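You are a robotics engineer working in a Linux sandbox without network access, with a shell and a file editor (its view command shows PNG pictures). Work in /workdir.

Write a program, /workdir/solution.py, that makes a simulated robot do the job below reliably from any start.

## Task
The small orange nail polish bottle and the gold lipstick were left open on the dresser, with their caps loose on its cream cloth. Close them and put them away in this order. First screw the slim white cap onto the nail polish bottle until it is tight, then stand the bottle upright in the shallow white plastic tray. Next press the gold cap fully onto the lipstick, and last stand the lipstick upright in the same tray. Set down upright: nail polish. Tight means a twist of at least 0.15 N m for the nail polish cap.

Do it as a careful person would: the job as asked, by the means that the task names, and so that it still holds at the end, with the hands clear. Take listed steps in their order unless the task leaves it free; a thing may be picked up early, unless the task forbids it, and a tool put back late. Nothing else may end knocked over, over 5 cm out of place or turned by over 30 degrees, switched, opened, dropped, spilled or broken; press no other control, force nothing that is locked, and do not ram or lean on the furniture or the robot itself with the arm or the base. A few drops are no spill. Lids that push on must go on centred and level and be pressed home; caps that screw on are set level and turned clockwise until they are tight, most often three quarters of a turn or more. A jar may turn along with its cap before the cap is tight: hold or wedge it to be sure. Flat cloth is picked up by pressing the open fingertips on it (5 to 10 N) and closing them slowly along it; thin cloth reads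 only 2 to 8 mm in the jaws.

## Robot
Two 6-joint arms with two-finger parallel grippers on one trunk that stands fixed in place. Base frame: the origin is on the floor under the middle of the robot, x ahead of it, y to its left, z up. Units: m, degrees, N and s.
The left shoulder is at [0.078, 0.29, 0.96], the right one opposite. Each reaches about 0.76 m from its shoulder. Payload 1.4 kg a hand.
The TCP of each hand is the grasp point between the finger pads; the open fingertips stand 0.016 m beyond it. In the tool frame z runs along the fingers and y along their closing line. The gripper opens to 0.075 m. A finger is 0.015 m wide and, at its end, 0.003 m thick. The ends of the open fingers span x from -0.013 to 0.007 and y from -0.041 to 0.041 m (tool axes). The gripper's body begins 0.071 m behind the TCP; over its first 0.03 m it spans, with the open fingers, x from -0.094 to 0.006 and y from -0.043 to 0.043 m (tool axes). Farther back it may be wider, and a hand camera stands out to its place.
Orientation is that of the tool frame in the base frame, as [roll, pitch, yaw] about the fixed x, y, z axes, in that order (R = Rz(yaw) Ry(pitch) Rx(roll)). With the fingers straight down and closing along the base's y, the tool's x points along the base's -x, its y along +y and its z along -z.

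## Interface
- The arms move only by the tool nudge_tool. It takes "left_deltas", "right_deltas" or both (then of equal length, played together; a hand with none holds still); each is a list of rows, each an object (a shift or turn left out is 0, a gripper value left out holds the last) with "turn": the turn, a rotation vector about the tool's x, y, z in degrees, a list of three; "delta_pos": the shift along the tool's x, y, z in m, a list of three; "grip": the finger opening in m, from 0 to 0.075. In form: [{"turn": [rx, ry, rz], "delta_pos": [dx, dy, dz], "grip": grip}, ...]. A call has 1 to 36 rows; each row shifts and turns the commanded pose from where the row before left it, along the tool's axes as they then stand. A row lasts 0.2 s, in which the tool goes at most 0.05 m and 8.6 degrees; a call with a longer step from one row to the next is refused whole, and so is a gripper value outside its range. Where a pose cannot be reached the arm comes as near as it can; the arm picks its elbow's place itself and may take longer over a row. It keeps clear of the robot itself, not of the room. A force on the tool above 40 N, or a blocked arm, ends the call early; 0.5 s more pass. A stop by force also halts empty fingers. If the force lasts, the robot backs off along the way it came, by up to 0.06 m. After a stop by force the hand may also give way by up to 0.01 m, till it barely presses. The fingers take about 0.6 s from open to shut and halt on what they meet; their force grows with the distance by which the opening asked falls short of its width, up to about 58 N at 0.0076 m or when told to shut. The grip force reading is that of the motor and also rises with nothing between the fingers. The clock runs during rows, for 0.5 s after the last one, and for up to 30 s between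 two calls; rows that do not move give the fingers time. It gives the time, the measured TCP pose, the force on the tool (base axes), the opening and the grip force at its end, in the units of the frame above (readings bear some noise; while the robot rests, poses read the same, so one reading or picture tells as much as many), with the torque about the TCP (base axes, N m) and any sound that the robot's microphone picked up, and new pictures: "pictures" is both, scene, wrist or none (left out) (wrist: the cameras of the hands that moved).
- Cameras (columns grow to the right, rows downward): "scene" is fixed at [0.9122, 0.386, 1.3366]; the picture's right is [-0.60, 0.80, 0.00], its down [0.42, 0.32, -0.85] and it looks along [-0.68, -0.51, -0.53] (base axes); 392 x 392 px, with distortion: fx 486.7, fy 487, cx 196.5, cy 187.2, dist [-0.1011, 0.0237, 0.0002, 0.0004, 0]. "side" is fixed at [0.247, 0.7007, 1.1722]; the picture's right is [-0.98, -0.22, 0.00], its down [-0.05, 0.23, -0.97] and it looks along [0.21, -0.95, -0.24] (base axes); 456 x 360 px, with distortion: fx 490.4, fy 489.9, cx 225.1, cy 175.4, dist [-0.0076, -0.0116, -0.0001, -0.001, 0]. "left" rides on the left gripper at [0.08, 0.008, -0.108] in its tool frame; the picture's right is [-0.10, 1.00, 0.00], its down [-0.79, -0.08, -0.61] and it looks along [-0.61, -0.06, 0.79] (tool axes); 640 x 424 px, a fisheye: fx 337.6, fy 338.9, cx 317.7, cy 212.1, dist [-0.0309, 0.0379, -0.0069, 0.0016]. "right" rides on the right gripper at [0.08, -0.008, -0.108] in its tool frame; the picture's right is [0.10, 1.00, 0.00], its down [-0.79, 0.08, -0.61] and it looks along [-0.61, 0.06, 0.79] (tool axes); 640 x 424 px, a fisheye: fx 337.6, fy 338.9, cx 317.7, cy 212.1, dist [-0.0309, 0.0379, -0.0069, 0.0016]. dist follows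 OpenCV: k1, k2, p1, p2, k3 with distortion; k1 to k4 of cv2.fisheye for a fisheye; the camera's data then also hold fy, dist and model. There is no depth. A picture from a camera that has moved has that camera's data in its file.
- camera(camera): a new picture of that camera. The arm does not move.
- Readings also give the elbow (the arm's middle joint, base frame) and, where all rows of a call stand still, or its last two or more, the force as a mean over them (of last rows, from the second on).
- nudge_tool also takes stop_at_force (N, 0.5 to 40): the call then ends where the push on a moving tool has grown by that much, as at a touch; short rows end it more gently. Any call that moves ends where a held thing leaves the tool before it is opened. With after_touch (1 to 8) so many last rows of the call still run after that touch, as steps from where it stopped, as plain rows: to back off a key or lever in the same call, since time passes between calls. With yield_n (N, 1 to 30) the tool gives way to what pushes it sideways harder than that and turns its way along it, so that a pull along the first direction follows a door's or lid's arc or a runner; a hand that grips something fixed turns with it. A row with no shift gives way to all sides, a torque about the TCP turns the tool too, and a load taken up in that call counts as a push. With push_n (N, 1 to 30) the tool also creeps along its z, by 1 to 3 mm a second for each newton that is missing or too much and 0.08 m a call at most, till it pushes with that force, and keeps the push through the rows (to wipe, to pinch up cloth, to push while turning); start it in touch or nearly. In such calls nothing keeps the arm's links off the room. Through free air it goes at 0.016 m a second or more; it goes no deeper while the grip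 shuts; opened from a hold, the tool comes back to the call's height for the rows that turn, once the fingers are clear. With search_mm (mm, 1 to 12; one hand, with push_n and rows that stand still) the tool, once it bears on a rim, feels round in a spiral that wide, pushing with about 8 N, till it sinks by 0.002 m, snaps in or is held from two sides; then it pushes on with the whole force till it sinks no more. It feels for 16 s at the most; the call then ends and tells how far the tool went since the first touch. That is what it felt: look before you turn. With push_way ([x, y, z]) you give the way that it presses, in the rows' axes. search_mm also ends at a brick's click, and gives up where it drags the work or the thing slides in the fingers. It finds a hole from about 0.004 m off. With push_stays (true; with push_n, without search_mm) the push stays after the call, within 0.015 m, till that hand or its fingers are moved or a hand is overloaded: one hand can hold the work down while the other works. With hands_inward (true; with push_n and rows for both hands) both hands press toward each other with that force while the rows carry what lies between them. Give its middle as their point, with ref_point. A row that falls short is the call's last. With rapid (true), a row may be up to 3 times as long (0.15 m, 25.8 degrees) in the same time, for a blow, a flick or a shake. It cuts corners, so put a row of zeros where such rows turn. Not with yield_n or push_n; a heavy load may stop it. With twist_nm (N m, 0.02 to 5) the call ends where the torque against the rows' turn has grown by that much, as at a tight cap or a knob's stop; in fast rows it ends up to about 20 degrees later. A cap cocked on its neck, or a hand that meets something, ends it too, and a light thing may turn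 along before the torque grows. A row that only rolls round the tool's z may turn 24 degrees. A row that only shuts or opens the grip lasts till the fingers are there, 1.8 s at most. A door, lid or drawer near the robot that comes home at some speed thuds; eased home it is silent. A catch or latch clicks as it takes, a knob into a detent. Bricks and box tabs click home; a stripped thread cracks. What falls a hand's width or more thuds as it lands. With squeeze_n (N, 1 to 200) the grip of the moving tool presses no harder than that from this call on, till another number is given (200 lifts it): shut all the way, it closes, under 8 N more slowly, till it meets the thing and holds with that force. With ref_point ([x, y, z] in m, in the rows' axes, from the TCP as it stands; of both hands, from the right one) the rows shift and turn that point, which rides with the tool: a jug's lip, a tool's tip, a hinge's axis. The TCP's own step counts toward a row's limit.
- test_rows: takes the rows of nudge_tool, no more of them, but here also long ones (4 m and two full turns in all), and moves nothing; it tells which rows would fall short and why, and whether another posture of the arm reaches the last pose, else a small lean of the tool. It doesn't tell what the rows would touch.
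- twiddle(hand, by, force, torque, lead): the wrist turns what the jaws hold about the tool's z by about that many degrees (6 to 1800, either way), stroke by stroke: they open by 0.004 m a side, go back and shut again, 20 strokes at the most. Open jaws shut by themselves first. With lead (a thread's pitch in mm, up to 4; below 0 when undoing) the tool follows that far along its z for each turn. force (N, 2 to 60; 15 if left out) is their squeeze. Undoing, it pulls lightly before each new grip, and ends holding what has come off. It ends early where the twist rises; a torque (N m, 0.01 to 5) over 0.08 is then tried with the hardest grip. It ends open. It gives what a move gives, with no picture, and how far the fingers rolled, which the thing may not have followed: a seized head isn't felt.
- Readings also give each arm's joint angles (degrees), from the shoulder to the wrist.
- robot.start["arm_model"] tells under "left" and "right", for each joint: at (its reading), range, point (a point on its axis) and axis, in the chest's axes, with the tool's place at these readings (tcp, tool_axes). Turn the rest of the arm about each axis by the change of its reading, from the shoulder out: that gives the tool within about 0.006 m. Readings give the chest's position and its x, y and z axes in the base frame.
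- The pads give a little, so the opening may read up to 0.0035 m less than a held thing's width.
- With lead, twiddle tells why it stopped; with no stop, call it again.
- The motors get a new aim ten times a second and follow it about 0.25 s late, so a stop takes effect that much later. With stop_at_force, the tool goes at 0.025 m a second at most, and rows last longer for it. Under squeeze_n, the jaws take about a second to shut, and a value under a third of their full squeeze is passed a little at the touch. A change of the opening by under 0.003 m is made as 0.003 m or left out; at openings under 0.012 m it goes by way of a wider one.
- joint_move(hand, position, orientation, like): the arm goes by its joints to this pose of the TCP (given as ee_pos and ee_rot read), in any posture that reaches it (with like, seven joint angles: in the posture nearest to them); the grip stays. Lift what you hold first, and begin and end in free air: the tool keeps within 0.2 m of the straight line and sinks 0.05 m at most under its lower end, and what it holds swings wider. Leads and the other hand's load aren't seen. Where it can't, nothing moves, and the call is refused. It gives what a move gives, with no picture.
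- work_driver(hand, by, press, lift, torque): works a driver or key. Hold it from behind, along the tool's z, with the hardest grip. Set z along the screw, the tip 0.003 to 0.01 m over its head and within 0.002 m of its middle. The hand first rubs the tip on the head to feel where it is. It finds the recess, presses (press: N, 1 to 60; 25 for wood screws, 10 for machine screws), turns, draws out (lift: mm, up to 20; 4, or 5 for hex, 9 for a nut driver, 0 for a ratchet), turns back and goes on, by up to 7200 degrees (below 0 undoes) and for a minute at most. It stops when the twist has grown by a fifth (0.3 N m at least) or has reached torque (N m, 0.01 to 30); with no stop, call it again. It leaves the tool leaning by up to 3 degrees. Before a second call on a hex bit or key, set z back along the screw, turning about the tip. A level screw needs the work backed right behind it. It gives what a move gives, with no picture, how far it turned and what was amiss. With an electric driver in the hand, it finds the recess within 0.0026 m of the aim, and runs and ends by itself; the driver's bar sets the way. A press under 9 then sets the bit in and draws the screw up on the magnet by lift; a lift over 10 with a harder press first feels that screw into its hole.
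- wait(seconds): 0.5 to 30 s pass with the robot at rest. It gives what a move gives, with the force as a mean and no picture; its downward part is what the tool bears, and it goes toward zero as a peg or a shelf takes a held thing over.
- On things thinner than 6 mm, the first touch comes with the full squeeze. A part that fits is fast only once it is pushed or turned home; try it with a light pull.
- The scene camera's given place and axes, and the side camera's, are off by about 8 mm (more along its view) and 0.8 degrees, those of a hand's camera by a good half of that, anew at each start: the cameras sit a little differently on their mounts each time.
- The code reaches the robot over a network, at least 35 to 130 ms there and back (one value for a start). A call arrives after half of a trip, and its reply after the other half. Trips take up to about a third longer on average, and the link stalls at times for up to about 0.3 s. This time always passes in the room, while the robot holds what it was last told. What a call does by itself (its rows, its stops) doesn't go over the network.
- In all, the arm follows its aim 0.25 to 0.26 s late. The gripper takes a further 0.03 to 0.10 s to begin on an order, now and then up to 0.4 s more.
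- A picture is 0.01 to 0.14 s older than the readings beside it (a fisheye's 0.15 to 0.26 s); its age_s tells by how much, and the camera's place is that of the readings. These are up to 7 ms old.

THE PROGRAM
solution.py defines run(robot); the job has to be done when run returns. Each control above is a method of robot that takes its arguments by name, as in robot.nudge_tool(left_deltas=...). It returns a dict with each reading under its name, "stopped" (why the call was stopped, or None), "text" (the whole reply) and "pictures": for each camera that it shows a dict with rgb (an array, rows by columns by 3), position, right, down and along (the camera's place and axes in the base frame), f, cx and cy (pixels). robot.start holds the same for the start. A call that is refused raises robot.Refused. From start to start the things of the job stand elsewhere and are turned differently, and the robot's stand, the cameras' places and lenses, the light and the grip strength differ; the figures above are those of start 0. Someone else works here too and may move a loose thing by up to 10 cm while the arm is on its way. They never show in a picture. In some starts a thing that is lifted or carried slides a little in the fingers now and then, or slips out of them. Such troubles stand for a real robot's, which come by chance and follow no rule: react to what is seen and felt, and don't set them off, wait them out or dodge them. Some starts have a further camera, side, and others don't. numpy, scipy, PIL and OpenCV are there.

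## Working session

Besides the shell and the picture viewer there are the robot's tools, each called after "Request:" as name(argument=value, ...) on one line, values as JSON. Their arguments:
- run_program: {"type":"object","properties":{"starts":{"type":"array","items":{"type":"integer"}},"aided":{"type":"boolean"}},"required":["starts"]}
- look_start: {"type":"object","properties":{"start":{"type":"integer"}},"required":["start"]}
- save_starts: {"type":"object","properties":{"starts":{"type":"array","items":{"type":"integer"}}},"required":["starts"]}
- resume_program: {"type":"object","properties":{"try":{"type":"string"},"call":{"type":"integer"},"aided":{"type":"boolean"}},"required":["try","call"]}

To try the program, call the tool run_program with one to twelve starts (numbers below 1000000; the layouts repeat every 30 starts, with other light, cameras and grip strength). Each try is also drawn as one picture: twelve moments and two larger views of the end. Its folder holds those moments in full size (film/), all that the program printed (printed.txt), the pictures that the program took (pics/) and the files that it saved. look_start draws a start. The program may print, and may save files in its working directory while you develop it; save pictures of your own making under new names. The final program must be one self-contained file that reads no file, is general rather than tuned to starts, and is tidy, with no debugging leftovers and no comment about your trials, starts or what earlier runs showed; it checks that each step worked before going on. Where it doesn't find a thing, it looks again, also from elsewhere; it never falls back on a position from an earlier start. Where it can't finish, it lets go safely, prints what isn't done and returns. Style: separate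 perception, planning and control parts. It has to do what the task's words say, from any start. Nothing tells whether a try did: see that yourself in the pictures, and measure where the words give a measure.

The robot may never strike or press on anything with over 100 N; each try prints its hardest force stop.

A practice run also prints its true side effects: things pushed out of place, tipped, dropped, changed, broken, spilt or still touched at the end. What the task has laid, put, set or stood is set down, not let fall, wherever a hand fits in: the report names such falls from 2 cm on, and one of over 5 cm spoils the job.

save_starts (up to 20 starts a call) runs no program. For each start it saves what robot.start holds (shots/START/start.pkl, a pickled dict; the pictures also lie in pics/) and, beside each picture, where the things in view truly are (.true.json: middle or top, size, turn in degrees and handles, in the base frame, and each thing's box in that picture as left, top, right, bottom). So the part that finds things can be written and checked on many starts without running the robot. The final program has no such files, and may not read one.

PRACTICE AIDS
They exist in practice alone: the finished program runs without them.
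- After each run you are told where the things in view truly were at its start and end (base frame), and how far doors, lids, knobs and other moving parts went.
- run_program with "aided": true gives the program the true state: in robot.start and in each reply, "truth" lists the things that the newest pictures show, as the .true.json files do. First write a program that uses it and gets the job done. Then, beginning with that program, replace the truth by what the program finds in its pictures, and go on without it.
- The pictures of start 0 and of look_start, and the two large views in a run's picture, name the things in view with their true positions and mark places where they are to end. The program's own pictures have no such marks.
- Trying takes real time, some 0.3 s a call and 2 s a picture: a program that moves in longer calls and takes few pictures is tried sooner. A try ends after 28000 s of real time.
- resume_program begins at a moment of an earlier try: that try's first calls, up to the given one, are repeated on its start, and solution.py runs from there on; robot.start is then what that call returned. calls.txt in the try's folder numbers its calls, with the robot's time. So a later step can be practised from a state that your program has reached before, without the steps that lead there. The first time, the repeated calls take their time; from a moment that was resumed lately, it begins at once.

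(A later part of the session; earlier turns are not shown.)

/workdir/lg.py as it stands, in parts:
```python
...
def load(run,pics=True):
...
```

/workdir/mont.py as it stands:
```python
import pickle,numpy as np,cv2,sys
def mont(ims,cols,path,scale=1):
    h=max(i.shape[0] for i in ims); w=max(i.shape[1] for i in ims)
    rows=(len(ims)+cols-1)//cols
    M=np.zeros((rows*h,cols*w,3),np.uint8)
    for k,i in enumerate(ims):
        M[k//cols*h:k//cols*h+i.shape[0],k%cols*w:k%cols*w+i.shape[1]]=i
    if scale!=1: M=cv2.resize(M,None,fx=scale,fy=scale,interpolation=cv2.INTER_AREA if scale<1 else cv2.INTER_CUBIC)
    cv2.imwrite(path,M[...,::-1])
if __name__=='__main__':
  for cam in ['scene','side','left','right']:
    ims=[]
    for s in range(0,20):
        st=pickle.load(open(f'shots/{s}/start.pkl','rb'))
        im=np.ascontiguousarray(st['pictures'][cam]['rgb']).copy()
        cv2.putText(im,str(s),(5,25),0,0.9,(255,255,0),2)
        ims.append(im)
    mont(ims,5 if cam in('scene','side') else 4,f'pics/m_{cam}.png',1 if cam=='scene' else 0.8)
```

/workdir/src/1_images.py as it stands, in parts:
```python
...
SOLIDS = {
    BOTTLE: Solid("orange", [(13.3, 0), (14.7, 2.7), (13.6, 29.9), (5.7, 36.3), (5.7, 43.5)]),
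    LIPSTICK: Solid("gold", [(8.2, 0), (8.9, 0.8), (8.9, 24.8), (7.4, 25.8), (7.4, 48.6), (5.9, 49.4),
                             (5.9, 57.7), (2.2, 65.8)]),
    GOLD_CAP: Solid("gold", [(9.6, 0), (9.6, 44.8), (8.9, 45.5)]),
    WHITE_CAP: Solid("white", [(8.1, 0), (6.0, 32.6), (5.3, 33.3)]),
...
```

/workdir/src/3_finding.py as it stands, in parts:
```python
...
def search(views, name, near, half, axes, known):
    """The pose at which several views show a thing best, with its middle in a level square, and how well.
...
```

```bash
cd /workdir && cat dev.py ed.py build.py ft.py att.py sh.py ov.py lg.py pr.py
```

```text
# ---------------------------------------------------------------- dev harness
import pickle, os, time, traceback, copy, sys
np.set_printoptions(precision=2, suppress=True, linewidth=200)
TN = {BOTTLE: 'nail polish', WHITE_CAP: 'nail polish cap', LIPSTICK: 'lipstick', GOLD_CAP: 'lipstick cap'}
SN = {BOTTLE: 'B', WHITE_CAP: 'W', LIPSTICK: 'L', GOLD_CAP: 'G'}
def log(*a):
    with open('trace.txt', 'a') as f: print(f'[{R.n}]', *a, file=f)
class Logged:
    def __init__(s, robot):
        s.r = robot; s.start = robot.start; s.Refused = robot.Refused; s.log = []; s.truth = {}; s.n = 0; s.note(None, {}, robot.start)
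    def note(s, name, kw, o):
        for t in o.get('truth') or []: s.truth[t['name'] + ('_top' if 'top' in t else '')] = dict(t, n=s.n)
        e = dict(o); e['pictures'] = {k: {a: b for a, b in p.items() if a != 'rgb'} for k, p in (o.get('pictures') or {}).items()}
        s.log.append((s.n, name, kw, e))
        if s.n and (o.get('heard') or o.get('stopped')): log('!!', o.get('heard'), o.get('stopped'))
    def __getattr__(s, name):
        if name.startswith('__') or name == 'r': raise AttributeError(name)
        f = getattr(s.r, name)
        def g(**kw):
            s.n += 1; o = f(**kw); s.note(name, kw, o); return o
        return g
    def __getstate__(s): return {k: v for k, v in s.__dict__.items() if k not in ('r', 'Refused', 'start')}
    def __setstate__(s, d): s.__dict__.update(d)
    def save(s): pickle.dump(s.log, open('log.pkl', 'wb'))
class _P(pickle.Pickler):
    def persistent_id(s, o):
        if isinstance(o, type) and globals().get(o.__name__) is o and o.__module__ == __name__: return o.__name__
class _U(pickle.Unpickler):
    def persistent_load(s, n): return globals()[n]
def checkpoint(job):
    v, job.eyes.views = job.eyes.views, []
    _P(open(f'ck_{R.n}.pkl', 'wb'), 2).dump((R, job)); job.eyes.views = v
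def P(p): return '(%.0f %.0f %.0f az%.0f p%.0f)' % (*(p[:3, 3] * 1e3), hand_azimuth(p) / DEG, np.degrees(np.arccos(-p[2, 2])))
def tell(h, tag='', goal=None):
    o = h.reply; s = h.side
    e = '' if goal is None else 'err %s' % (difference(goal, h.pose)[:3] * 1e3).round(1)
    log(f"{s[0]} {tag} t{o['t']} {P(h.pose)} {e} F{o[s+'_ft_force']} w{o[s+'_width']}")
def wrap(cls, name, after=None, before=None):
    f = getattr(cls, name, None) if isinstance(cls, type) else cls.get(name)
    if f is None: return
    def g(*a, **k):
        if before: before(*a, **k)
        r = f(*a, **k)
        try:
            if after: after(r, *a, **k)
        except Exception as e: log('hook', name, repr(e))
        return r
    g.__name__ = name
    setattr(cls, name, g) if isinstance(cls, type) else cls.__setitem__(name, g)
def _things(m, T, view, names):
    Q = T.poses(); out = []
    for n in names:
        t = R.truth.get(TN[n]); c = place(Q[n], UP * SOLIDS[n].height / 2)
        out.append(SN[n] + ('(-)' if n not in m else '(%.2f) %s/%.0f' % (m[n], ' '.join('%.0f' % x for x in c * 1e3), np.degrees(np.arccos(min(1, Q[n][2, 2])))) + ('' if t is None or t['n'] != R.n else ' d%s/%s' % (','.join('%.0f' % x for x in (c - t['centre']) * 1e3), t['tilt']))))
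    log('   see', view.side[0], '; '.join(out))
wrap(Tracker, 'follow', _things)
wrap(Tracker, 'view', before=lambda T, side, p: R.log[-1][3].__setitem__('tracker', {k: copy.deepcopy(v) for k, v in T.__dict__.items() if k != 'arms'}))
wrap(Hand, 'settle', lambda r, h, g, *a, **k: tell(h, 'settle', g))
wrap(Hand, 'grip', lambda r, h, *a, **k: tell(h, 'grip'))
wrap(Hand, 'press', lambda r, h, *a, **k: log('press', r, 'Fz', [e[3]['left_ft_force'][2] for e in R.log[-4:]]))
wrap(Hand, 'sink', lambda r, h, g, fall, lift_first=True: lift_first or tell(h, 'sink', g))
wrap(Skills, 'go', lambda r, j, h, g: tell(h, 'go', g))
wrap(Room, 'best', lambda r, room, o, purpose, *a: log('   plan', room.side[0], purpose, P(r), 'crowd %.2f' % room.crowding(r), np.array(list(room.gaps(r))).round(1)))
def _route(r, room, goal):
    ps = [room.poses[room.side]] + r
    g = np.array([list(room.gaps(between(a, b, s))) for a, b in zip(ps, ps[1:]) for s in np.linspace(0.1, 0.9, 7)])
    if g.size and g.min() < 0.6: log('   route', len(r), g.min(axis=0).round(1), [SN.get(n, n[:4]) for n in room.frames])
wrap(Room, 'route', _route)
wrap(globals(), 'search', lambda r, v, name, *a: log('   search', SN[name], len(v), '%.2f' % r[1], None if r[0] is None else r[0][:3, 3] * 1e3))
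def _tray(r, v, *a):
    t = R.truth.get('pod tray'); log('   tray', len(v), '%.2f' % r[1], None if r[0] is None else (r[0][:3, 3] * 1e3).round(), t and (t['centre'], t['n']))
wrap(globals(), 'find_tray', _tray)
wrap(globals(), 'find_hem', lambda r, v, *a: log('   hem %.2f' % r[1], azimuth_of(r[0][:3, 0]) / DEG))
_gap = lambda f: (rotation(-UP * f.azimuth) @ f.gap * 1e3).round(2)
wrap(Fitting, 'rehearse', lambda r, f, gap, *a: log('rehearsed', SN[f.cap], (rotation(-UP * f.azimuth) @ gap * 1e3).round(1), _gap(f), 'trim', (f.trim * 1e3).round(1)))
wrap(Fitting, 'lower', lambda r, f, h: log('lowered', SN[f.cap], _gap(f)))
wrap(Fitting, 'look', lambda r, f: log('   gap', _gap(f))  or r and log('   bare'))
wrap(Job, 'twist', lambda r, j, n: log('twist', n, '%.2f %.2f' % (r, -j.tracker[BOTTLE][:3, 2] @ j.right.reply['left_torque']), j.right.opening))
_cg = Tracker.check_grip
def _check_grip(T, view, name):
    c = T.covariance.trace(); _cg(T, view, name)
    if T.covariance.trace() > c * 1.00001: log('   SLID?', SN[name], view.side)
Tracker.check_grip = _check_grip
def _step(name):
    def f(j, *a, **k):
        log('==', name, 'cpu %.0f' % time.process_time()); checkpoint(j); R.save()
        if name == 'get_clear' and STOP_AT_TROUBLE: R.camera(camera=LEFT); R.camera(camera=RIGHT); raise SystemError('stop at trouble')
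    return f
for _n in ('survey', 'cap_bottle', 'screw', 'stow_bottle', 'cap_lipstick', 'press', 'stow_lipstick', 'get_clear'): wrap(Job, _n, before=_step(_n))
STOP_AT_TROUBLE = False
RESUME = None
def run(robot):
    global R
    if RESUME:
        R, job = _U(open('/workdir/runs/' + RESUME, 'rb')).load(); R.r = robot; R.Refused = robot.Refused; R.start = robot.start
    else:
        R = Logged(robot); job = Job(R)
    try: job.run()
    except SystemError: pass
    except Exception: print(traceback.format_exc()[-500:])
    R.save(); print('calls', R.n, 'cpu %.0f' % time.process_time())
def sub(p,a,b,n=1):
    p={'g':'src/0_geometry.py','i':'src/1_images.py','t':'src/2_tracker.py','f':'src/3_finding.py','p':'src/4_planning.py','c':'src/5_control.py','j':'src/6_job.py'}.get(p,p)
    s=open(p).read(); assert s.count(a)>=1,(p,a); assert n==0 or s.count(a)==1,('many',a); open(p,'w').write(s.replace(a,b))
def span(p,a,b,new):
    p={'g':'src/0_geometry.py','i':'src/1_images.py','t':'src/2_tracker.py','f':'src/3_finding.py','p':'src/4_planning.py','c':'src/5_control.py','j':'src/6_job.py'}.get(p,p)
    s=open(p).read(); i=s.index(a); j=s.index(b,i+1) if b else len(s); open(p,'w').write(s[:i]+new+s[j:])
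import sys,glob
src=''.join(open(f).read() for f in sorted(glob.glob('src/[0-9]_*.py')))
for extra in sys.argv[1:]: src+=open(extra).read()
open('solution.py','w').write(src.rstrip()+'\n')
compile(src,'solution.py','exec')
print(len(src.splitlines()),'lines')
# usage: ft.py lines run... : trace before the first trouble
from lg import *
import re
for r in sys.argv[2:]:
    T=[l for l in open(f'runs/{r}/trace.txt').read().split('\n') if ' see ' not in l and 'twist' not in l]; k=next((i for i,l in enumerate(T) if 'get_clear' in l),None); print('##',r)
    if k is None: continue
    for l in T[k-int(sys.argv[1]):k]: print(re.sub(r" \['.*",'',l)[:140])
    n=int(T[k][1:T[k].index(']')]); L=load(r,False); e=[l for l in L if l[0]==n][0]; m=re.search(r'.*out of reach.*',e[3]['text'])
    for h in(LEFT,RIGHT):
        if h+'_deltas' in e[2]:
            J=[j for j in joint_log(L,h) if j['n']==n][0]; print(' ->',n,h,len(e[2][h+'_deltas']),m and m[0][58:],e[3][h+'_ee_pos'],'q',(J['q']/DEG).round(),'lead',((J['aims'][-1]-J['q'])/DEG).round(1),'F',J['F'][:3])
import sys,re,glob
num=lambda s:[float(x) for x in s.split()]
for r in sorted(glob.glob(f'runs/{sys.argv[1]}*'),key=lambda r:int(r.split('start')[1])):
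    T=open(r+'/trace.txt').read().split('\n'); out={'W':[],'G':[]}; last=0
    for i,l in enumerate(T):
        m=re.match(r'\[(\d+)\] rehearsed (\w) \[(.*?)\] \[(.*?)\]',l)
        if '  gap' in l and not m: last=int(l[1:l.index(']')])
        if m and num(m[3])[2]<60:
            try: lo=next(x for x in T[i:] if 'lowered' in x); g=next(x for x in T[i:] if '  gap' in x)
            except StopIteration: continue
            lo=num(lo.split('[')[2][:-1]); g=num(g.split('[')[2][:-1]); a=num(m[4]); ok=g[2]<num(m[3])[2]-4.5
            out[m[2]].append('%s%d(%.1f,%.1f)'%('+' if ok else '-',int(m[1])-last+1,a[0],a[1])+('>(%.1f,%.1f)'%tuple(g[:2]) if ok else ''))
    print(r[9:],'W',*out['W'],'| G',*out['G'])
# usage: sh.py run cols scale crop calls...
from lg import *
from mont import mont
L=load(sys.argv[1]); cols=int(sys.argv[2]); sc=float(sys.argv[3]); crop=sys.argv[4]; ims=[]
by={l[0]:l for l in L}
for n in sys.argv[5:]:
    for c,p in by[int(n)][3]['pictures'].items():
        im=p['rgb']
        if c in('left','right'):
            im=im[::-1,::-1]
            if crop!='-': x0,y0,x1,y1=map(int,crop.split(',')); im=im[y0:y1,x0:x1]
        im=cv2.resize(np.ascontiguousarray(im),None,fx=sc,fy=sc,interpolation=cv2.INTER_CUBIC if sc>=1 else cv2.INTER_AREA)
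        cv2.putText(im,f'{n} {c}',(3,14),0,0.5,(255,255,0),1); ims.append(im)
mont(ims,cols,'pics/a.png')
# usage: ov.py run cols size scale names calls...   (replays view+follow from the logged tracker state)
from lg import *
from mont import mont
import copy
SN={'B':BOTTLE,'W':WHITE_CAP,'L':LIPSTICK,'G':GOLD_CAP}
def tracker_at(L,o):
    T=Tracker.__new__(Tracker); T.__dict__.update(copy.deepcopy(o['tracker'])); T.arms={h:Arm(L[0][3],h) for h in(LEFT,RIGHT)}; return T
if __name__=='__main__':
    L=load(sys.argv[1]); cols,size=int(sys.argv[2]),int(sys.argv[3]); sc=float(sys.argv[4]); names=[SN[c] for c in sys.argv[5] if c in SN]; ims=[]; by={l[0]:l for l in L}
    for n in sys.argv[6:]:
        n=min(k for k in by if k>=int(n) and 'tracker' in by[k][3]); o=by[n][3]; (h,p),=o['pictures'].items(); T=tracker_at(L,o); v=T.view(h,p); m=T.follow(v,T.solids)
        print(n,h,{k:round(float(x),2) for k,x in m.items()})
        im=overlay(T,v,names,None if names else (320,212),sc,size); cv2.putText(im,f'{n} {h}',(3,14),0,0.5,(255,255,0),1); ims.append(im)
    mont(ims,cols,'pics/a.png')
import pickle,glob,sys,cv2,os
exec(''.join(open(f).read() for f in sorted(glob.glob('/workdir/src/[0-9]_*.py'))))
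np.set_printoptions(precision=2,suppress=True,linewidth=220)
TN={BOTTLE:'nail polish',WHITE_CAP:'nail polish cap',LIPSTICK:'lipstick',GOLD_CAP:'lipstick cap'}
def load(run,pics=True):
    run=sorted(glob.glob(f'/workdir/runs/{run}*'),key=len)[0]
    L=pickle.load(open(run+'/log.pkl','rb'))
    if pics:
        import json
        files=sorted(glob.glob(run+'/pics/*.png'))
        meta={f:json.load(open(f[:-4]+'.json')) for f in files}
        used=set()
        for n,name,kw,o in L:
            for c,p in o['pictures'].items():
                for f in files:
                    if f not in used and f.endswith(c+'.png') and np.allclose(meta[f]['position'],p['position'],atol=1e-5):
                        used.add(f); p['file']=f; p['rgb']=cv2.imread(f)[...,::-1].copy(); break
    return L
def joint_log(L,side):
    st=L[0][3]; arm=Arm(st,side); aim=read_pose(st,side); out=[]
    rq=lambda o: arm.solve(read_pose(o,side),np.array(o[side+'_joint angles'])[Arm.JOINTS]*DEG)[0]
    q=rq(st); qa=q
    for n,name,kw,o in L[1:]:
        if name=='nudge_tool' and side+'_deltas' in kw:
            qs=[qa]
            for r in kw[side+'_deltas']:
                aim=aim@offset(np.r_[r.get('delta_pos',[0,0,0]),np.array(r.get('turn',[0,0,0]))*DEG]); qs.append(arm.solve(aim,qs[-1])[0])
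            q2=rq(o); F=np.r_[o[side+'_ft_force'],o[side+'_torque']]
            out.append(dict(n=n,q0=q,q=q2,aims=np.array(qs),tau=arm.jacobian(q2).T@F,F=F,t=o['t'],p=read_pose(o,side),aim=aim)); q=q2; qa=qs[-1]
    return out
def overlay(T,view,names=None,crop=None,scale=3,size=110,fingers=True):
    side=view.side; P=T.aim(view); im=np.clip(view.rgb,0,255).astype(np.uint8)
    names=names or T.solids
    c=np.mean([view.project(place(P[n],UP*SOLIDS[n].height/2)) for n in names],0) if crop is None else np.array(crop)
    x0,y0=(c-np.array([size,min(size,424)])/2).astype(int)
    M=np.array([[scale,0,-x0*scale],[0,scale,-y0*scale]],float)
    im=cv2.warpAffine(im,M,(int(size*scale),int(min(size,424)*scale)),flags=cv2.INTER_CUBIC)
    O=[(T.outline(view,n,P)[0],(0,255,0)) for n in T.solids]
    if fingers: O.append((finger_outline(view,P[side],T.openings[side]),(0,255,255)))
    for o,col in O:
        for p in o.pixels: cv2.circle(im,tuple(np.round((p-[x0,y0])*scale).astype(int).tolist()),0,col,-1)
    extra=[]
    if TRAY in P: c4=np.array([[1,1],[1,-1],[-1,-1],[-1,1],[1,1]])*Tray.HALF; extra+=[place(P[TRAY],[*(a+(b-a)*t),Tray.HEIGHT]) for a,b in zip(c4,c4[1:]) for t in np.linspace(0,1,20)]
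    if FRONT in P: extra+=[place(P[FRONT],[0,t,0]) for t in np.linspace(-.3,.3,80)]
    for p in extra: cv2.circle(im,tuple(np.round((view.project(p)-[x0,y0])*scale).astype(int).tolist()),1,(255,0,255),-1)
    return np.ascontiguousarray(im[::-1,::-1])
# usage: pr.py run side first last : per-call pose/force
from lg import *
L=load(sys.argv[1],False); h=sys.argv[2]; a,b=int(sys.argv[3]),int(sys.argv[4]); J={e['n']:e for e in joint_log(L,h)}; p0=None
for n,name,kw,o in L:
    if a<=n<=b and name=='camera': print(n,kw['camera'],[(t['centre'],t['tilt']) for t in o.get('truth') or [] if t['name'] in sys.argv[5:] and 'centre' in t])
    elif a<=n<=b:
        p=read_pose(o,h); p0=p if p0 is None else p0; Rz=rotation(-UP*hand_azimuth(p0)); d=difference(p0,p)
        s=f"{n} {name[:3]} d{(Rz@d[:3]*1e3).round(1)} r{(Rz@d[3:]/DEG).round(1)} F{(Rz@o[h+'_ft_force']).round(1)} w{o[h+'_width']} g{o[h+'_grip_force']} {o.get('heard') or ''}"
        if n in J: s+=f" lead{((J[n]['aims'][-1]-J[n]['q'])/DEG).round(1)}"
        print(s)
```

```bash
cd /workdir && head -60 runs/028_start140/trace.txt | cut -c1-170
```

```text
[0] == survey cpu 1
[0]    plan r rest (225 -205 1000 az30 p15) crowd 0.00 [7.7 6. ]
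[1] r go t3.0 (224 -204 1001 az30 p16) err [-0.5  1.   1.1] F[2.2, -0.4, 1.7] w0.0749
[2] l go t6.2 (487 101 989 az-30 p27) err [ 1.  -0.4 -0.6] F[-8.6, 2.0, -3.1] w0.0749
[3]    see l 
[3]    search B 1 0.56 [503. -24. 800.]
[3]    search L 1 0.00 None
[3]    search G 1 0.88 [ 596. -129.  800.]
[3]    see l G(0.98) 597 -129 817/0 d-45,-166,-7/0
[3]    search W 1 1.04 [617.    75.   794.53]
[4] l go t9.3 (519 202 950 az-25 p35) err [-1.2 -0.4 -0.2] F[4.8, -2.2, 0.3] w0.0749
[5]    see l G(0.74) 588 -107 843/0 d-54,-144,19/0
[5]    search B 1 0.84 [491.    15.   820.47]
[5]    see l B(0.83) 486 13 827/0 d21,-15,3/0
[5]    search L 1 0.00 None
[5]    search W 2 0.94 [605.    84.   805.22]
[5]    see l W(0.86) 602 88 820/0 d30,-20,2/0
[6] l go t13.4 (431 12 970 az-50 p25) err [0.3 1.  0.2] F[-4.3, 4.6, -1.9] w0.0749
[7]    see l B(0.07) 476 10 828/0 d11,-18,4/0; G(0.66) 565 -94 829/0 d-77,-131,5/0; W(0.81) 595 91 822/0 d23,-17,4/0
[7]    search B 1 0.72 [473.39   4.23 805.8 ]
[7]    search L 1 0.00 None
[8] l go t16.6 (474 59 950 az-21 p35) err [-2.2 -1.   0.1] F[3.5, -3.0, 0.5] w0.0749
[9]    see l B(0.65) 473 10 820/0 d8,-18,-4/0; G(0.92) 560 -90 821/0 d-82,-127,-3/0; W(0.63) 591 92 815/0 d19,-16,-3/0
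[9]    search L 1 0.00 None
[9]    tray 4 0.36 [275.  22. 798.] ([0.372, -0.116, 0.819], 9)
[9]    hem 0.36 -47.5829576999428
[10] l go t21.6 (579 255 961 az-45 p40) err [ 1.1 -0.   0.7] F[-6.3, -1.2, -1.2] w0.0749
[11]    see l B(0.84) 470 9 809/0 d5,-19,-15/0; G(0.95) 554 -88 810/0 d-88,-125,-14/0; W(1.00) 587 92 804/0 d15,-16,-14/0
[11]    search L 1 0.00 None
[11]    tray 4 0.38 [ 397. -125.  787.] ([0.372, -0.116, 0.819], 11)
[12] l go t25.8 (442 122 978 az-35 p15) err [ 1.3 -0.1 -1.9] F[-4.0, 3.9, -3.2] w0.0749
[13]    see l B(0.86) 470 10 810/0 d5,-18,-14/0; G(0.88) 555 -87 811/0 d-87,-124,-13/0; W(1.17) 585 94 805/0 d13,-14,-13/0
[13]    search L 1 0.00 None
[13]    tray 4 0.48 [ 369. -147.  789.] ([0.372, -0.116, 0.819], 13)
[14] l go t28.9 (488 102 992 az-30 p27) err [1.6 0.1 1.5] F[-4.8, 1.4, -2.0] w0.0749
[15]    see l B(0.84) 471 10 809/0 d6,-18,-15/0; G(0.83) 556 -86 810/0 d-86,-123,-14/0; W(1.14) 586 94 804/0 d14,-14,-14/0
[15]    search L 1 0.00 None
[15]    tray 4 0.42 [ 370. -149.  787.] ([0.372, -0.116, 0.819], 15)
[16] l go t32.7 (518 202 949 az-25 p35) err [-2.  -0.5 -1.2] F[4.8, -1.5, -0.5] w0.0749
[17]    see l B(0.64) 469 11 814/0 d4,-17,-10/0; G(0.93) 553 -84 815/0 d-89,-121,-9/0; W(1.15) 583 96 809/0 d11,-12,-9/0
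[17]    search L 1 0.00 None
[17]    tray 4 0.51 [ 373. -140.  792.] ([0.372, -0.116, 0.819], 17)
[18] l go t37.3 (431 12 971 az-50 p25) err [0.6 1.6 0.6] F[-2.5, 2.2, -1.2] w0.0749
[19]    see l B(0.77) 466 12 812/0 d1,-16,-12/0; G(0.77) 550 -83 813/0 d-92,-120,-11/0; W(1.27) 581 96 807/0 d9,-12,-11/0
[19]    search L 1 0.00 None
[19]    tray 4 0.43 [ 371. -144.  791.] ([0.372, -0.116, 0.819], 19)
[20] l go t41.5 (475 60 949 az-20 p35) err [-0.4  0.4 -0.7] F[1.2, -0.9, 0.0] w0.0749
[21]    see l B(0.84) 464 14 817/0 d-1,-14,-7/0; G(0.89) 548 -82 818/0 d-94,-119,-6/0; W(1.02) 579 98 812/0 d7,-10,-6/0
[21]    search L 1 0.00 None
[21]    tray 4 0.50 [ 371. -102.  795.] ([0.372, -0.116, 0.819], 21)
[22] l go t46.3 (577 254 963 az-45 p40) err [-0.6 -0.7  2.6] F[-5.8, -1.6, -1.4] w0.0749
[23]    see l B(0.86) 464 13 813/0 d-1,-15,-11/0; G(0.94) 547 -81 815/0 d-95,-118,-9/0; W(1.01) 578 98 808/0 d6,-10,-10/0
[23]    search L 1 0.00 None
[23]    tray 4 0.46 [ 369. -105.  792.] ([0.372, -0.116, 0.819], 23)
[24] l go t50.7 (440 123 980 az-35 p15) err [-0.4  0.6 -0.5] F[-8.3, 4.6, -4.8] w0.0749
[25]    see l B(0.82) 463 14 815/0 d-2,-14,-9/0; G(0.87) 546 -81 817/0 d-96,-118,-7/0; W(1.18) 577 98 811/0 d5,-10,-7/0
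[25]    search L 1 0.00 None
[25]    tray 4 0.48 [ 365. -140.  794.] ([0.372, -0.116, 0.819], 25)
[25] == get_clear cpu 16
[25]    plan r rest (225 -205 1000 az30 p15) crowd 0.00 [19.7 18.3 25.7 23.2  3.7  7.7  6.9]
```

```bash
cd /workdir && export OMP_NUM_THREADS=1 && python3 ft.py 22 028_start143; python3 ft.py 16 028_start146
```

```text
## 028_start143
[213] l sink t304.5 (543 -16 885 az-34 p53) err [-0.9 -0.5  2.4] F[-0.4, 0.0, 2.2] w0.019
[213] lowered G [-0.4  -0.47 57.75]
[216]    gap [ 0.22 -1.07 50.26]
[217] rehearsed G [-0.2  0.  52. ] [ 0.08  0.3  52.93] trim [ 0.5  1.3 -0.4]
[218] l sink t313.0 (543 -16 873 az-33 p52) err [-1.5 -1.2  1.1] F[-0.3, 0.3, 2.3] w0.019
[218] lowered G [-0.92 -0.3  45.14]
[220]    gap [-0.44 -1.18 44.94]
[221] l sink t318.6 (543 -16 855 az-33 p53) err [-1.1 -1.8  3. ] F[0.4, 0.4, 1.6] w0.019
[221] lowered G [-0.01 -1.   27.66]
[223]    SLID? G right
[223]    gap [ 0.38 -0.43 11.75]
[223] == press cpu 27
[223]    plan r rest (224 -205 1000 az30 p15) crowd 0.00 [11.3 20.6 10.6  7.5 23.3  3.3  7.7  5.9]
[224] r go t323.5 (225 -206 1002 az30 p16) err [ 0.6 -1.2  2.1] F[0.2, 0.9, -2.0] w0.0749
[232] press None Fz [15.7, 18.0, 18.0, -1.0]
[232]    plan l bring the gold cap to its place (499 16 885 az-33 p53) crowd 0.00 [ 8.5  8.2  2.5  5.2  3.4 10.3  5.9]
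[237] l sink t345.2 (497 14 873 az-34 p53) err [ 0.  -1.1  1.5] F[-0.9, 0.3, 1.3] w0.019
[238] l grip t346.2 (497 14 872 az-33 p53)  F[-0.7, 0.0, 1.6] w0.0399
[238]    plan l take the gold cap (512 7 857 az-33 p28) crowd 0.00 [ 7.9  7.8  2.1  5.4  1.  12.   6. ]
[239] l grip t347.1 (497 14 872 az-33 p53)  F[-1.1, -0.2, 2.0] w0.0399
[239]    route 2 [7.8 0.7 0.5 7.7 2.2 8.  2.3 8.8 5.8]
[240] l go t350.8 (494 18 917 az-33 p28) err [ 1.7 -1.5  1.2] F[-2.7, 1.9, -2.2] w0.0399
## 028_start146
[157] r grip t232.9 (369 -188 855 az32 p1)  F[-0.7, -0.9, 2.2] w0.0369
[160] == cap_lipstick cpu 24
[161] r grip t236.5 (369 -190 901 az32 p1)  F[-0.8, 0.2, -2.2] w0.0749
[161]    plan l take the gold cap (675 -29 829 az-28 p56) crowd 0.00 [13.6  4.8 14.   1.   0.9  5.5 18.5  3.9]
[162] l grip t237.7 (317 -52 951 az-54 p30)  F[-2.2, 3.5, -1.6] w0.041
[163] l go t243.1 (639 -8 875 az-28 p56) err [0.6 1.3 2.5] F[-6.6, 3.4, 0.1] w0.041
[166] l settle t246.4 (655 -17 847 az-28 p57) err [1.7 0.7 1.3] F[-1.0, 0.6, -0.6] w0.041
[169] l settle t250.1 (675 -29 821 az-28 p56) err [-0.2  0.2 -7.4] F[4.6, -3.1, 0.0] w0.041
[173] l settle t254.6 (675 -30 824 az-28 p56) err [-0.3 -0.9 -4.6] F[11.5, -4.9, -1.4] w0.041
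[174] l grip t256.4 (675 -29 821 az-28 p56)  F[10.8, -5.9, -0.1] w0.0186
[175]    SLID? G left
[176]    plan l bring the gold cap to its place (583 -136 917 az-40 p56) crowd 0.00 [ 8.3  8.1 12.1  1.1  3.  15.1]
[176]    plan r look on (435 -164 884 az11 p48) crowd 0.01 [3.5 7.4 2.8 9.3 0.9 1.6 6.6 1. ]
[177] r go t263.0 (434 -165 883 az11 p48) err [-1.4 -0.6 -1.9] F[-3.5, -0.6, 0.5] w0.0749
[178]    route 2 [ 8.6  0.5  8.6  1.4 -0.1  2.8 15.2  1.5]
[179] l go t267.2 (583 -134 913 az-40 p56) err [0.8 1.8 6. ] F[-7.1, 5.2, -1.9] w0.0186
```

```bash
cd /workdir && export OMP_NUM_THREADS=1 && python3 sh.py 028_start140 2 1 - 3 5 7 9
```

```text
(no output)
```

View /workdir/pics/a.png

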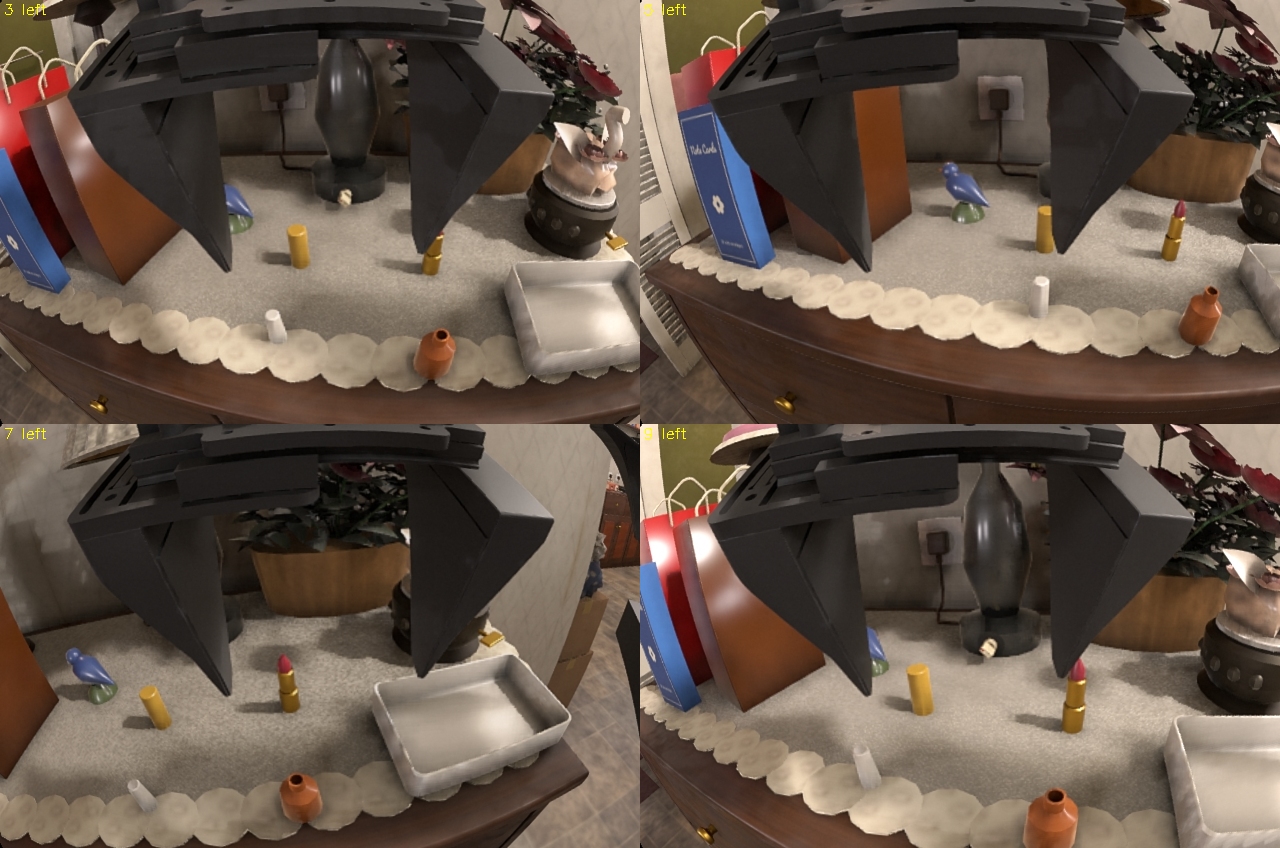

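```bash
cd /workdir && export OMP_NUM_THREADS=1 && grep -n -E '^\[(16[3-9]|17[0-9]|18[0-3])\]' runs/028_start146/trace.txt | cut -c1-200; python3 pr.py 028_start146 left 163 175 'lipstick cap'; python3 ov.py 028_start146 3 424 1 G 164 167 170 175 178 180
```

```text
206:[163] l go t243.1 (639 -8 875 az-28 p56) err [0.6 1.3 2.5] F[-6.6, 3.4, 0.1] w0.041
207:[164]    see l B(-); L(0.83) 583 -136 828/0 d7,-7,-7/0; G(0.90) 676 -30 817/0 d9,-10,-7/0; W(-)
208:[166] l settle t246.4 (655 -17 847 az-28 p57) err [1.7 0.7 1.3] F[-1.0, 0.6, -0.6] w0.041
209:[167]    see l B(-); L(0.71) 583 -136 828/0 d7,-7,-7/0; G(0.92) 676 -30 817/0 d9,-10,-7/0; W(-)
210:[169] l settle t250.1 (675 -29 821 az-28 p56) err [-0.2  0.2 -7.4] F[4.6, -3.1, 0.0] w0.041
211:[170]    see l B(-); L(0.52) 583 -135 828/0 d7,-6,-7/0; G(0.38) 675 -29 817/0 d8,-9,-7/0; W(-)
212:[173] l settle t254.6 (675 -30 824 az-28 p56) err [-0.3 -0.9 -4.6] F[11.5, -4.9, -1.4] w0.041
213:[174] l grip t256.4 (675 -29 821 az-28 p56)  F[10.8, -5.9, -0.1] w0.0186
214:[175]    SLID? G left
215:[175]    see l B(-); L(0.52) 582 -135 828/0 d6,-6,-7/0; G(0.41) 676 -28 822/0 d7,-11,-3/0; W(-)
216:[176]    plan l bring the gold cap to its place (583 -136 917 az-40 p56) crowd 0.00 [ 8.3  8.1 12.1  1.1  3.  15.1]
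217:[176]    plan r look on (435 -164 884 az11 p48) crowd 0.01 [3.5 7.4 2.8 9.3 0.9 1.6 6.6 1. ]
218:[177] r go t263.0 (434 -165 883 az11 p48) err [-1.4 -0.6 -1.9] F[-3.5, -0.6, 0.5] w0.0749
219:[178]    see r B(-); L(0.74) 582 -136 829/0 d6,-7,-6/0; G(0.93) 675 -28 838/0 d7,-11,-2/0; W(1.03) 369 -188 854/0 d3,-2,-5/0
220:[178]    route 2 [ 8.6  0.5  8.6  1.4 -0.1  2.8 15.2  1.5] ['B', 'L', 'W', 'dres', 'tray']
221:[179] l go t267.2 (583 -134 913 az-40 p56) err [0.8 1.8 6. ] F[-7.1, 5.2, -1.9] w0.0186
222:[180]    see l L(0.92) 581 -137 829/0 d5,-8,-6/0; G(0.19) 584 -132 912/1 d7,-10,-7/1
223:[181]    see r L(0.95) 581 -137 829/0 d5,-8,-6/0; G(-)
224:[181] == get_clear cpu 27
225:[181]    plan r rest (224 -205 1000 az30 p15) crowd 0.00 [10.1 19.8  9.2 23.5  4.6  6.9  7.7  4.7]
226:[182] r go t271.8 (225 -204 1004 az30 p15) err [1.  1.2 4.2] F[0.5, -0.4, -1.8] w0.0749
227:[182] == get_clear cpu 27
228:[183] l grip t272.7 (584 -131 911 az-40 p56)  F[-6.4, 5.7, -0.8] w0.0186
163 nud d[0. 0. 0.] r[0. 0. 0.] F[-7.4  0.3  0.1] w0.041 g0.1  lead[-0.2  0.8 -0.6 -0.8 -0.3  0.1]
164 left [([0.667, -0.02, 0.824], 0)]
165 nud d[ 17.2  -5.6 -25.3] r[-0.3 -0.1 -0.7] F[-8.4  0.   0.2] w0.041 g0.1  lead[ 0.   0.9 -0.8  0.3 -0.2 -0.3]
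166 nud d[ 18.8  -1.3 -24.5] r[-0.2 -0.7 -0.3] F[-1.2  0.1 -0.6] w0.041 g0.0  lead[-0.1  0.2 -0.3 -0.1  0.3 -0.1]
167 left [([0.667, -0.02, 0.824], 0)]
168 nud d[ 41.   -4.8 -38.1] r[ 0.2 -0.5 -0.2] F[-9.7  0.3  1. ] w0.041 g0.0  lead[ 0.   0.8 -0.4  0.4 -0.  -0.4]
169 nud d[ 39.9  -4.1 -49.2] r[-0.2 -0.2 -0.5] F[ 5.5 -0.8  0. ] w0.041 g0.1  lead[-0.2  0.3 -0.8  0.7 -0.1 -0.4]
170 left [([0.667, -0.02, 0.824], 0)]
171 nud d[ 38.1  -5.7 -37.5] r[-0.2 -0.5 -0.6] F[ 8.5 -0.3 -1. ] w0.041 g0.0  lead[ 0.1 -0.9 -0.1  0.2  0.3 -0.1]
172 nud d[ 37.2  -4.7 -37.4] r[-0.2 -0.1 -0.5] F[-0.7  0.2  1.4] w0.041 g0.0  lead[ 0.   0.7  0.2 -0.1  0.3 -0.1]
173 nud d[ 37.7  -6.3 -45. ] r[-0.1 -0.3 -0.7] F[12.5  0.5 -1.4] w0.041 g0.1  lead[-0.   0.2 -0.3  0.4  0.3 -0.1]
174 nud d[ 37.3  -5.  -47.6] r[ 0.1  0.  -0.5] F[12.3 -0.7 -0.1] w0.0186 g45.3  lead[ 0.  -0.2  0.1  0.   0.2 -0. ]
175 left [([0.669, -0.017, 0.825], 0)]
164 left {'lipstick': 0.83, 'gold cap': 0.9}
167 left {'lipstick': 0.71, 'gold cap': 0.92}
170 left {'lipstick': 0.52, 'gold cap': 0.38}
175 left {'lipstick': 0.52, 'gold cap': 0.41}
178 right {'lipstick': 0.74, 'gold cap': 0.93, 'white cap': 1.03}
180 left {'lipstick': 0.92, 'gold cap': 0.19}
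```

View /workdir/pics/a.png

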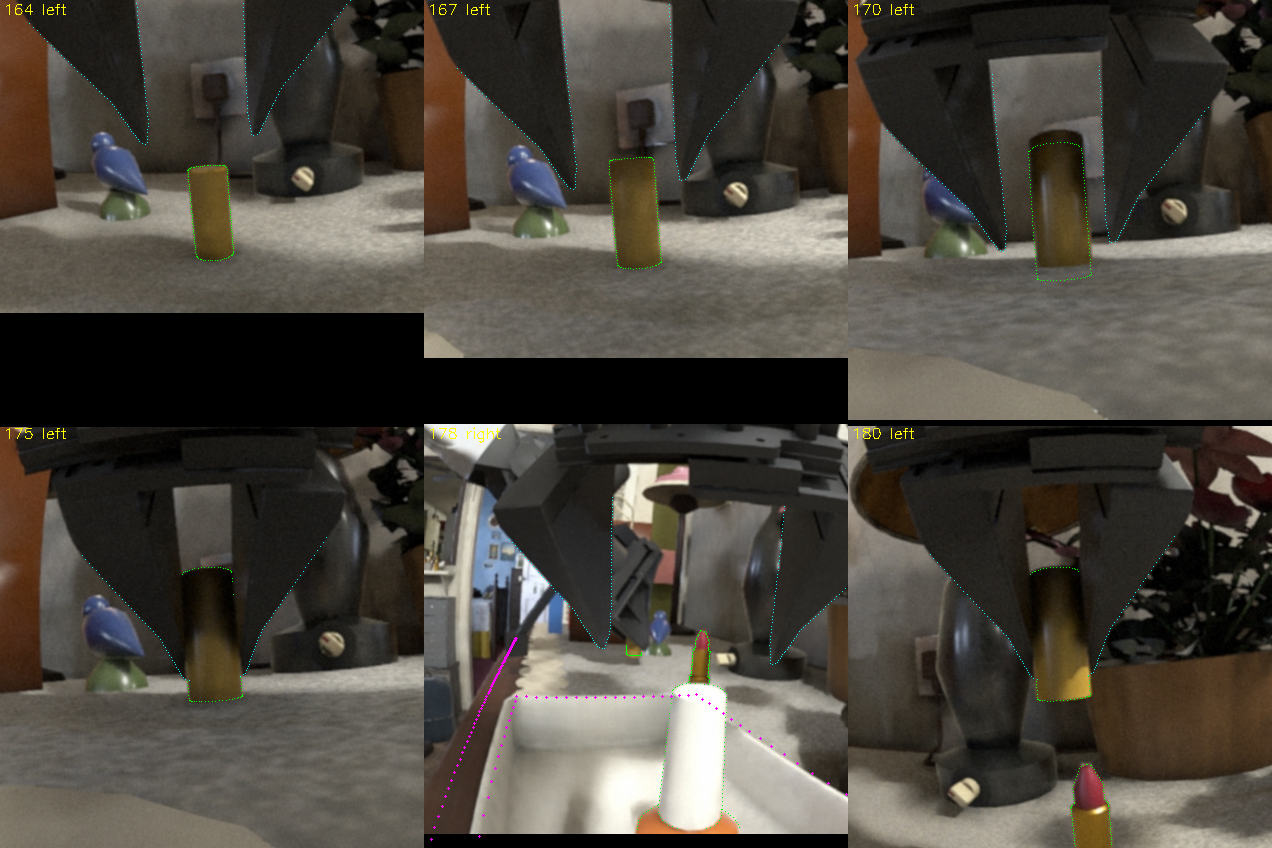

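```bash
cd /workdir && export OMP_NUM_THREADS=1 && grep -E '^\[(219|22[0-3]|23[3-9]|24[0-2])\]' runs/028_start143/trace.txt | cut -c1-200; python3 ov.py 028_start143 3 140 3 GL 219 220 222 223 235 236
```

```text
[219]    see l L(0.99) 546 -17 830/0 d-9,-5,-5/0; G(0.40) 544 -17 865/0 d-10,-5,-4/1
[220]    see r L(0.99) 546 -17 830/0 d-9,-5,-5/0; G(0.72) 544 -17 865/1 d-10,-5,-4/1
[220]    gap [-0.44 -1.18 44.94]
[221] l sink t318.6 (543 -16 855 az-33 p53) err [-1.1 -1.8  3. ] F[0.4, 0.4, 1.6] w0.019
[221] lowered G [-0.01 -1.   27.66]
[222]    see l L(0.97) 546 -17 830/0 d-9,-5,-5/0; G(0.45) 545 -17 847/1 d-9,-4,-5/1
[223]    SLID? G right
[223]    see r L(-); G(0.94) 546 -18 831/0 d-8,-5,-21/1
[223]    gap [ 0.38 -0.43 11.75]
[223] == press cpu 27
[223]    plan r rest (224 -205 1000 az30 p15) crowd 0.00 [11.3 20.6 10.6  7.5 23.3  3.3  7.7  5.9]
[235]    see l B(-); L(0.35) 501 12 830/0 d-14,-1,-6/21; G(0.32) 500 12 851/1 d-9,-4,-20/2; W(-)
[236]    see l B(-); L(0.59) 511 7 832/2 d-4,-6,-4/21; G(0.34) 499 13 849/1 d-10,-3,-22/2; W(-)
[237] l sink t345.2 (497 14 873 az-34 p53) err [ 0.  -1.1  1.5] F[-0.9, 0.3, 1.3] w0.019
[238] l grip t346.2 (497 14 872 az-33 p53)  F[-0.7, 0.0, 1.6] w0.0399
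[238]    plan l take the gold cap (512 7 857 az-33 p28) crowd 0.00 [ 7.9  7.8  2.1  5.4  1.  12.   6. ]
[239] l grip t347.1 (497 14 872 az-33 p53)  F[-1.1, -0.2, 2.0] w0.0399
[239]    route 2 [7.8 0.7 0.5 7.7 2.2 8.  2.3 8.8 5.8] ['B', 'L', 'G', 'W', 'tray', 'dres']
[240] l go t350.8 (494 18 917 az-33 p28) err [ 1.7 -1.5  1.2] F[-2.7, 1.9, -2.2] w0.0399
[241]    see l B(0.53) 366 -121 824/0 d-11,-6,-4/0; L(0.26) 512 7 830/0 d31,-24,19/90; G(0.00) 512 7 847/0 d47,-32,36/90; W(0.74) 366 -120 855/0 d-11,-5,-4/0
[242]    see l B(0.52) 366 -121 824/0 d-11,-6,-4/0; L(0.24) 512 7 830/0 d31,-24,19/90; G(0.00) 512 7 847/0 d47,-32,36/90; W(0.74) 366 -120 855/0 d-11,-5,-4/0
[242] == get_clear cpu 29
[242]    plan r rest (224 -205 1000 az30 p15) crowd 0.00 [11.3 19.9 19.6 10.6  7.5 23.2  3.3  7.7  6. ]
219 left {'lipstick': 0.99, 'gold cap': 0.4}
220 right {'lipstick': 0.99, 'gold cap': 0.72, 'white cap': 0.79}
222 left {'lipstick': 0.97, 'gold cap': 0.45}
223 right {'gold cap': 0.94, 'white cap': 0.8}
235 left {'lipstick': 0.35, 'gold cap': 0.32}
236 left {'lipstick': 0.59, 'gold cap': 0.34}
```

View /workdir/pics/a.png

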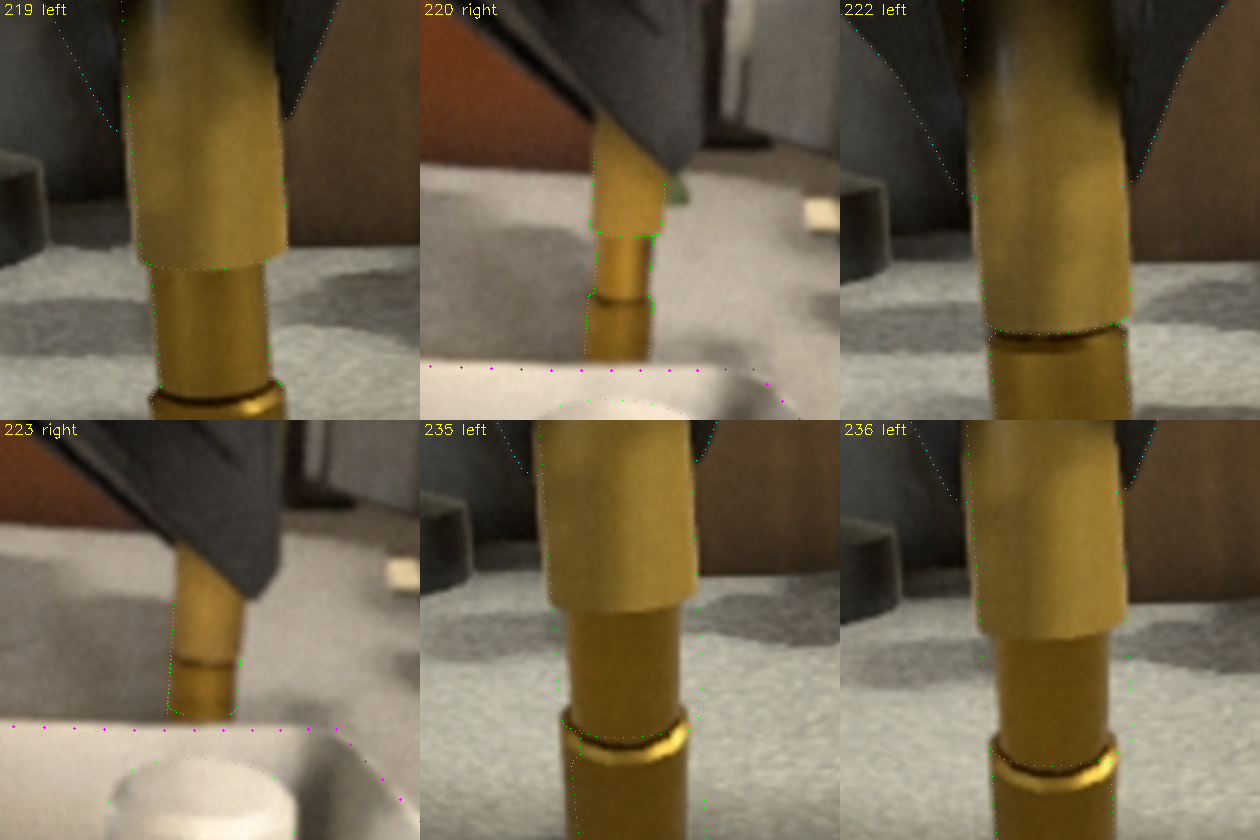

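```bash
cd /workdir && export OMP_NUM_THREADS=1 && cat > h1.py <<'EOF'
# dataset of own-camera views of held things
from lg import *
from ov import tracker_at
import random
out=[]
for r in sorted(glob.glob('runs/02[678]_*')):
    r=os.path.basename(r)
    try: L=load(r)
    except Exception as e: print(r,e); continue
    seen={}
    for n,name,kw,o in L:
        if 'tracker' not in o: continue
        (h,p),=o['pictures'].items()
        if 'rgb' not in p: continue
        held=[k for k,(c,_) in o['tracker']['things'].items() if c==h and k in SOLIDS]
        if not held or o[h+'_width']<0.006: continue
        seen.setdefault((held[0],h),[]).append((n,o))
    for (nm,h),v in seen.items():
        for n,o in (v[:3]+v[3:][::4][:2]):
            out.append(dict(run=r,n=n,name=nm,side=h,o=o,start={k:L[0][3][k] for k in('arm_model','chest position','chest axes')}))
pickle.dump(out,open('data/held.pkl','wb')); print(len(out))
from collections import Counter; print(Counter((e['name'],e['side']) for e in out))
EOF
time python3 h1.py
```

```text
Traceback (most recent call last):
  File "/workdir/h1.py", line 16, in <module>
    if not held or o[h+'_width']<0.006: continue
                   ~^^^^^^^^^^^^
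KeyError: 'left_width'

real	0m1.449s
user	0m1.328s
sys	0m0.076s
```

```bash
cd /workdir && python3 att.py 028; for r in runs/02[78]_*; do echo -n "$(basename $r | cut -c10-):$(grep twist $r/trace.txt | awk '{if($4>m)m=$4} END{print m}') "; done; echo; grep -h settle runs/02[78]_*/trace.txt | python3 -c "
import sys,re,numpy as np
E=[]
for l in sys.stdin:
    m=re.search(r'\] (\w) settle \S+ \((\S+) (\S+) (\S+) az\S+ p(\d+)\) err \[(.*?)\]',l); e=np.array(m[6].split(),float); b=np.array([78,290 if m[1]=='l' else -290]); r=np.linalg.norm(np.array([m[2],m[3]],float)-b); E.append((r,np.linalg.norm(e[:2]),abs(e[2])))
E=np.array(E)
for lo in range(300,750,50):
    s=E[(E[:,0]>=lo)&(E[:,0]<lo+50)]
    if len(s): print(lo,len(s),np.percentile(s[:,1:],[50,90,100],axis=0).T.round(1).tolist())
"
```

```text
start129 W +7(-0.0,-0.6)>(0.2,0.1) | G +2(-0.6,0.1)>(-0.1,-0.2)
start130 W +2(-0.0,0.4)>(0.7,-0.4) | G +1(-0.1,-0.4)>(0.8,-0.2)
start138 W +4(-0.2,-0.5)>(0.6,0.1) | G -2(-0.4,0.3) -2(-0.4,0.2) +1(-0.8,0.2)>(-0.9,0.1)
start139 W -2(-0.3,-0.3) +4(-0.5,0.5)>(0.0,-0.1) | G +3(-0.2,-0.4)>(-0.1,-0.2)
start140 W | G
start141 W +3(-0.5,0.4)>(0.1,-0.1) | G -7(-0.3,0.1) -7(-1.1,0.3) -3(-1.1,0.4) -7(-0.1,0.2) -5(-0.1,-0.0) +7(-0.3,0.5)>(-0.8,-0.1)
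start143 W +1(-0.3,-0.2)>(0.8,-0.3) | G +2(0.1,0.3)>(-0.4,-1.2)
start144 W +4(0.0,-0.4)>(-0.5,-0.4) | G -6(0.1,-0.4) +7(-1.1,-0.1)>(-0.5,-0.1)
start146 W -3(0.2,-0.3) +2(-0.1,-0.3)>(1.9,-0.1) | G
start147 W -7(-0.1,-0.2) -7(-0.8,0.5) -7(-0.7,-0.2) +4(0.8,0.2)>(0.8,0.3) | G -2(0.3,0.1) -7(0.2,0.5) -2(-1.3,0.1) -4(0.3,0.1) -1(0.2,0.6) +7(0.7,-1.0)>(0.2,0.1)
0:0.36 104:0.31 128:0.31 129:0.34 130:0.29 132:0.32 135:0.30 137:0.37 138:0.28 139:0.29 129:0.31 130:0.36 138:0.29 139:0.28 140: 141:0.29 143:0.32 144:0.33 146:0.31 147:0.33 
300 56 [[0.8, 1.7, 3.0], [0.4, 1.0, 2.3]]
350 78 [[0.7, 1.8, 2.6], [0.8, 2.5, 7.5]]
400 20 [[0.8, 2.3, 3.0], [1.0, 2.9, 3.8]]
450 43 [[0.9, 2.0, 3.8], [0.9, 2.4, 4.4]]
500 51 [[1.0, 1.6, 4.0], [0.6, 1.5, 5.0]]
550 32 [[0.8, 1.6, 3.5], [0.8, 1.9, 3.3]]
600 29 [[0.9, 2.4, 2.7], [0.8, 2.7, 3.9]]
650 11 [[1.4, 2.5, 4.2], [1.3, 7.4, 10.7]]
```

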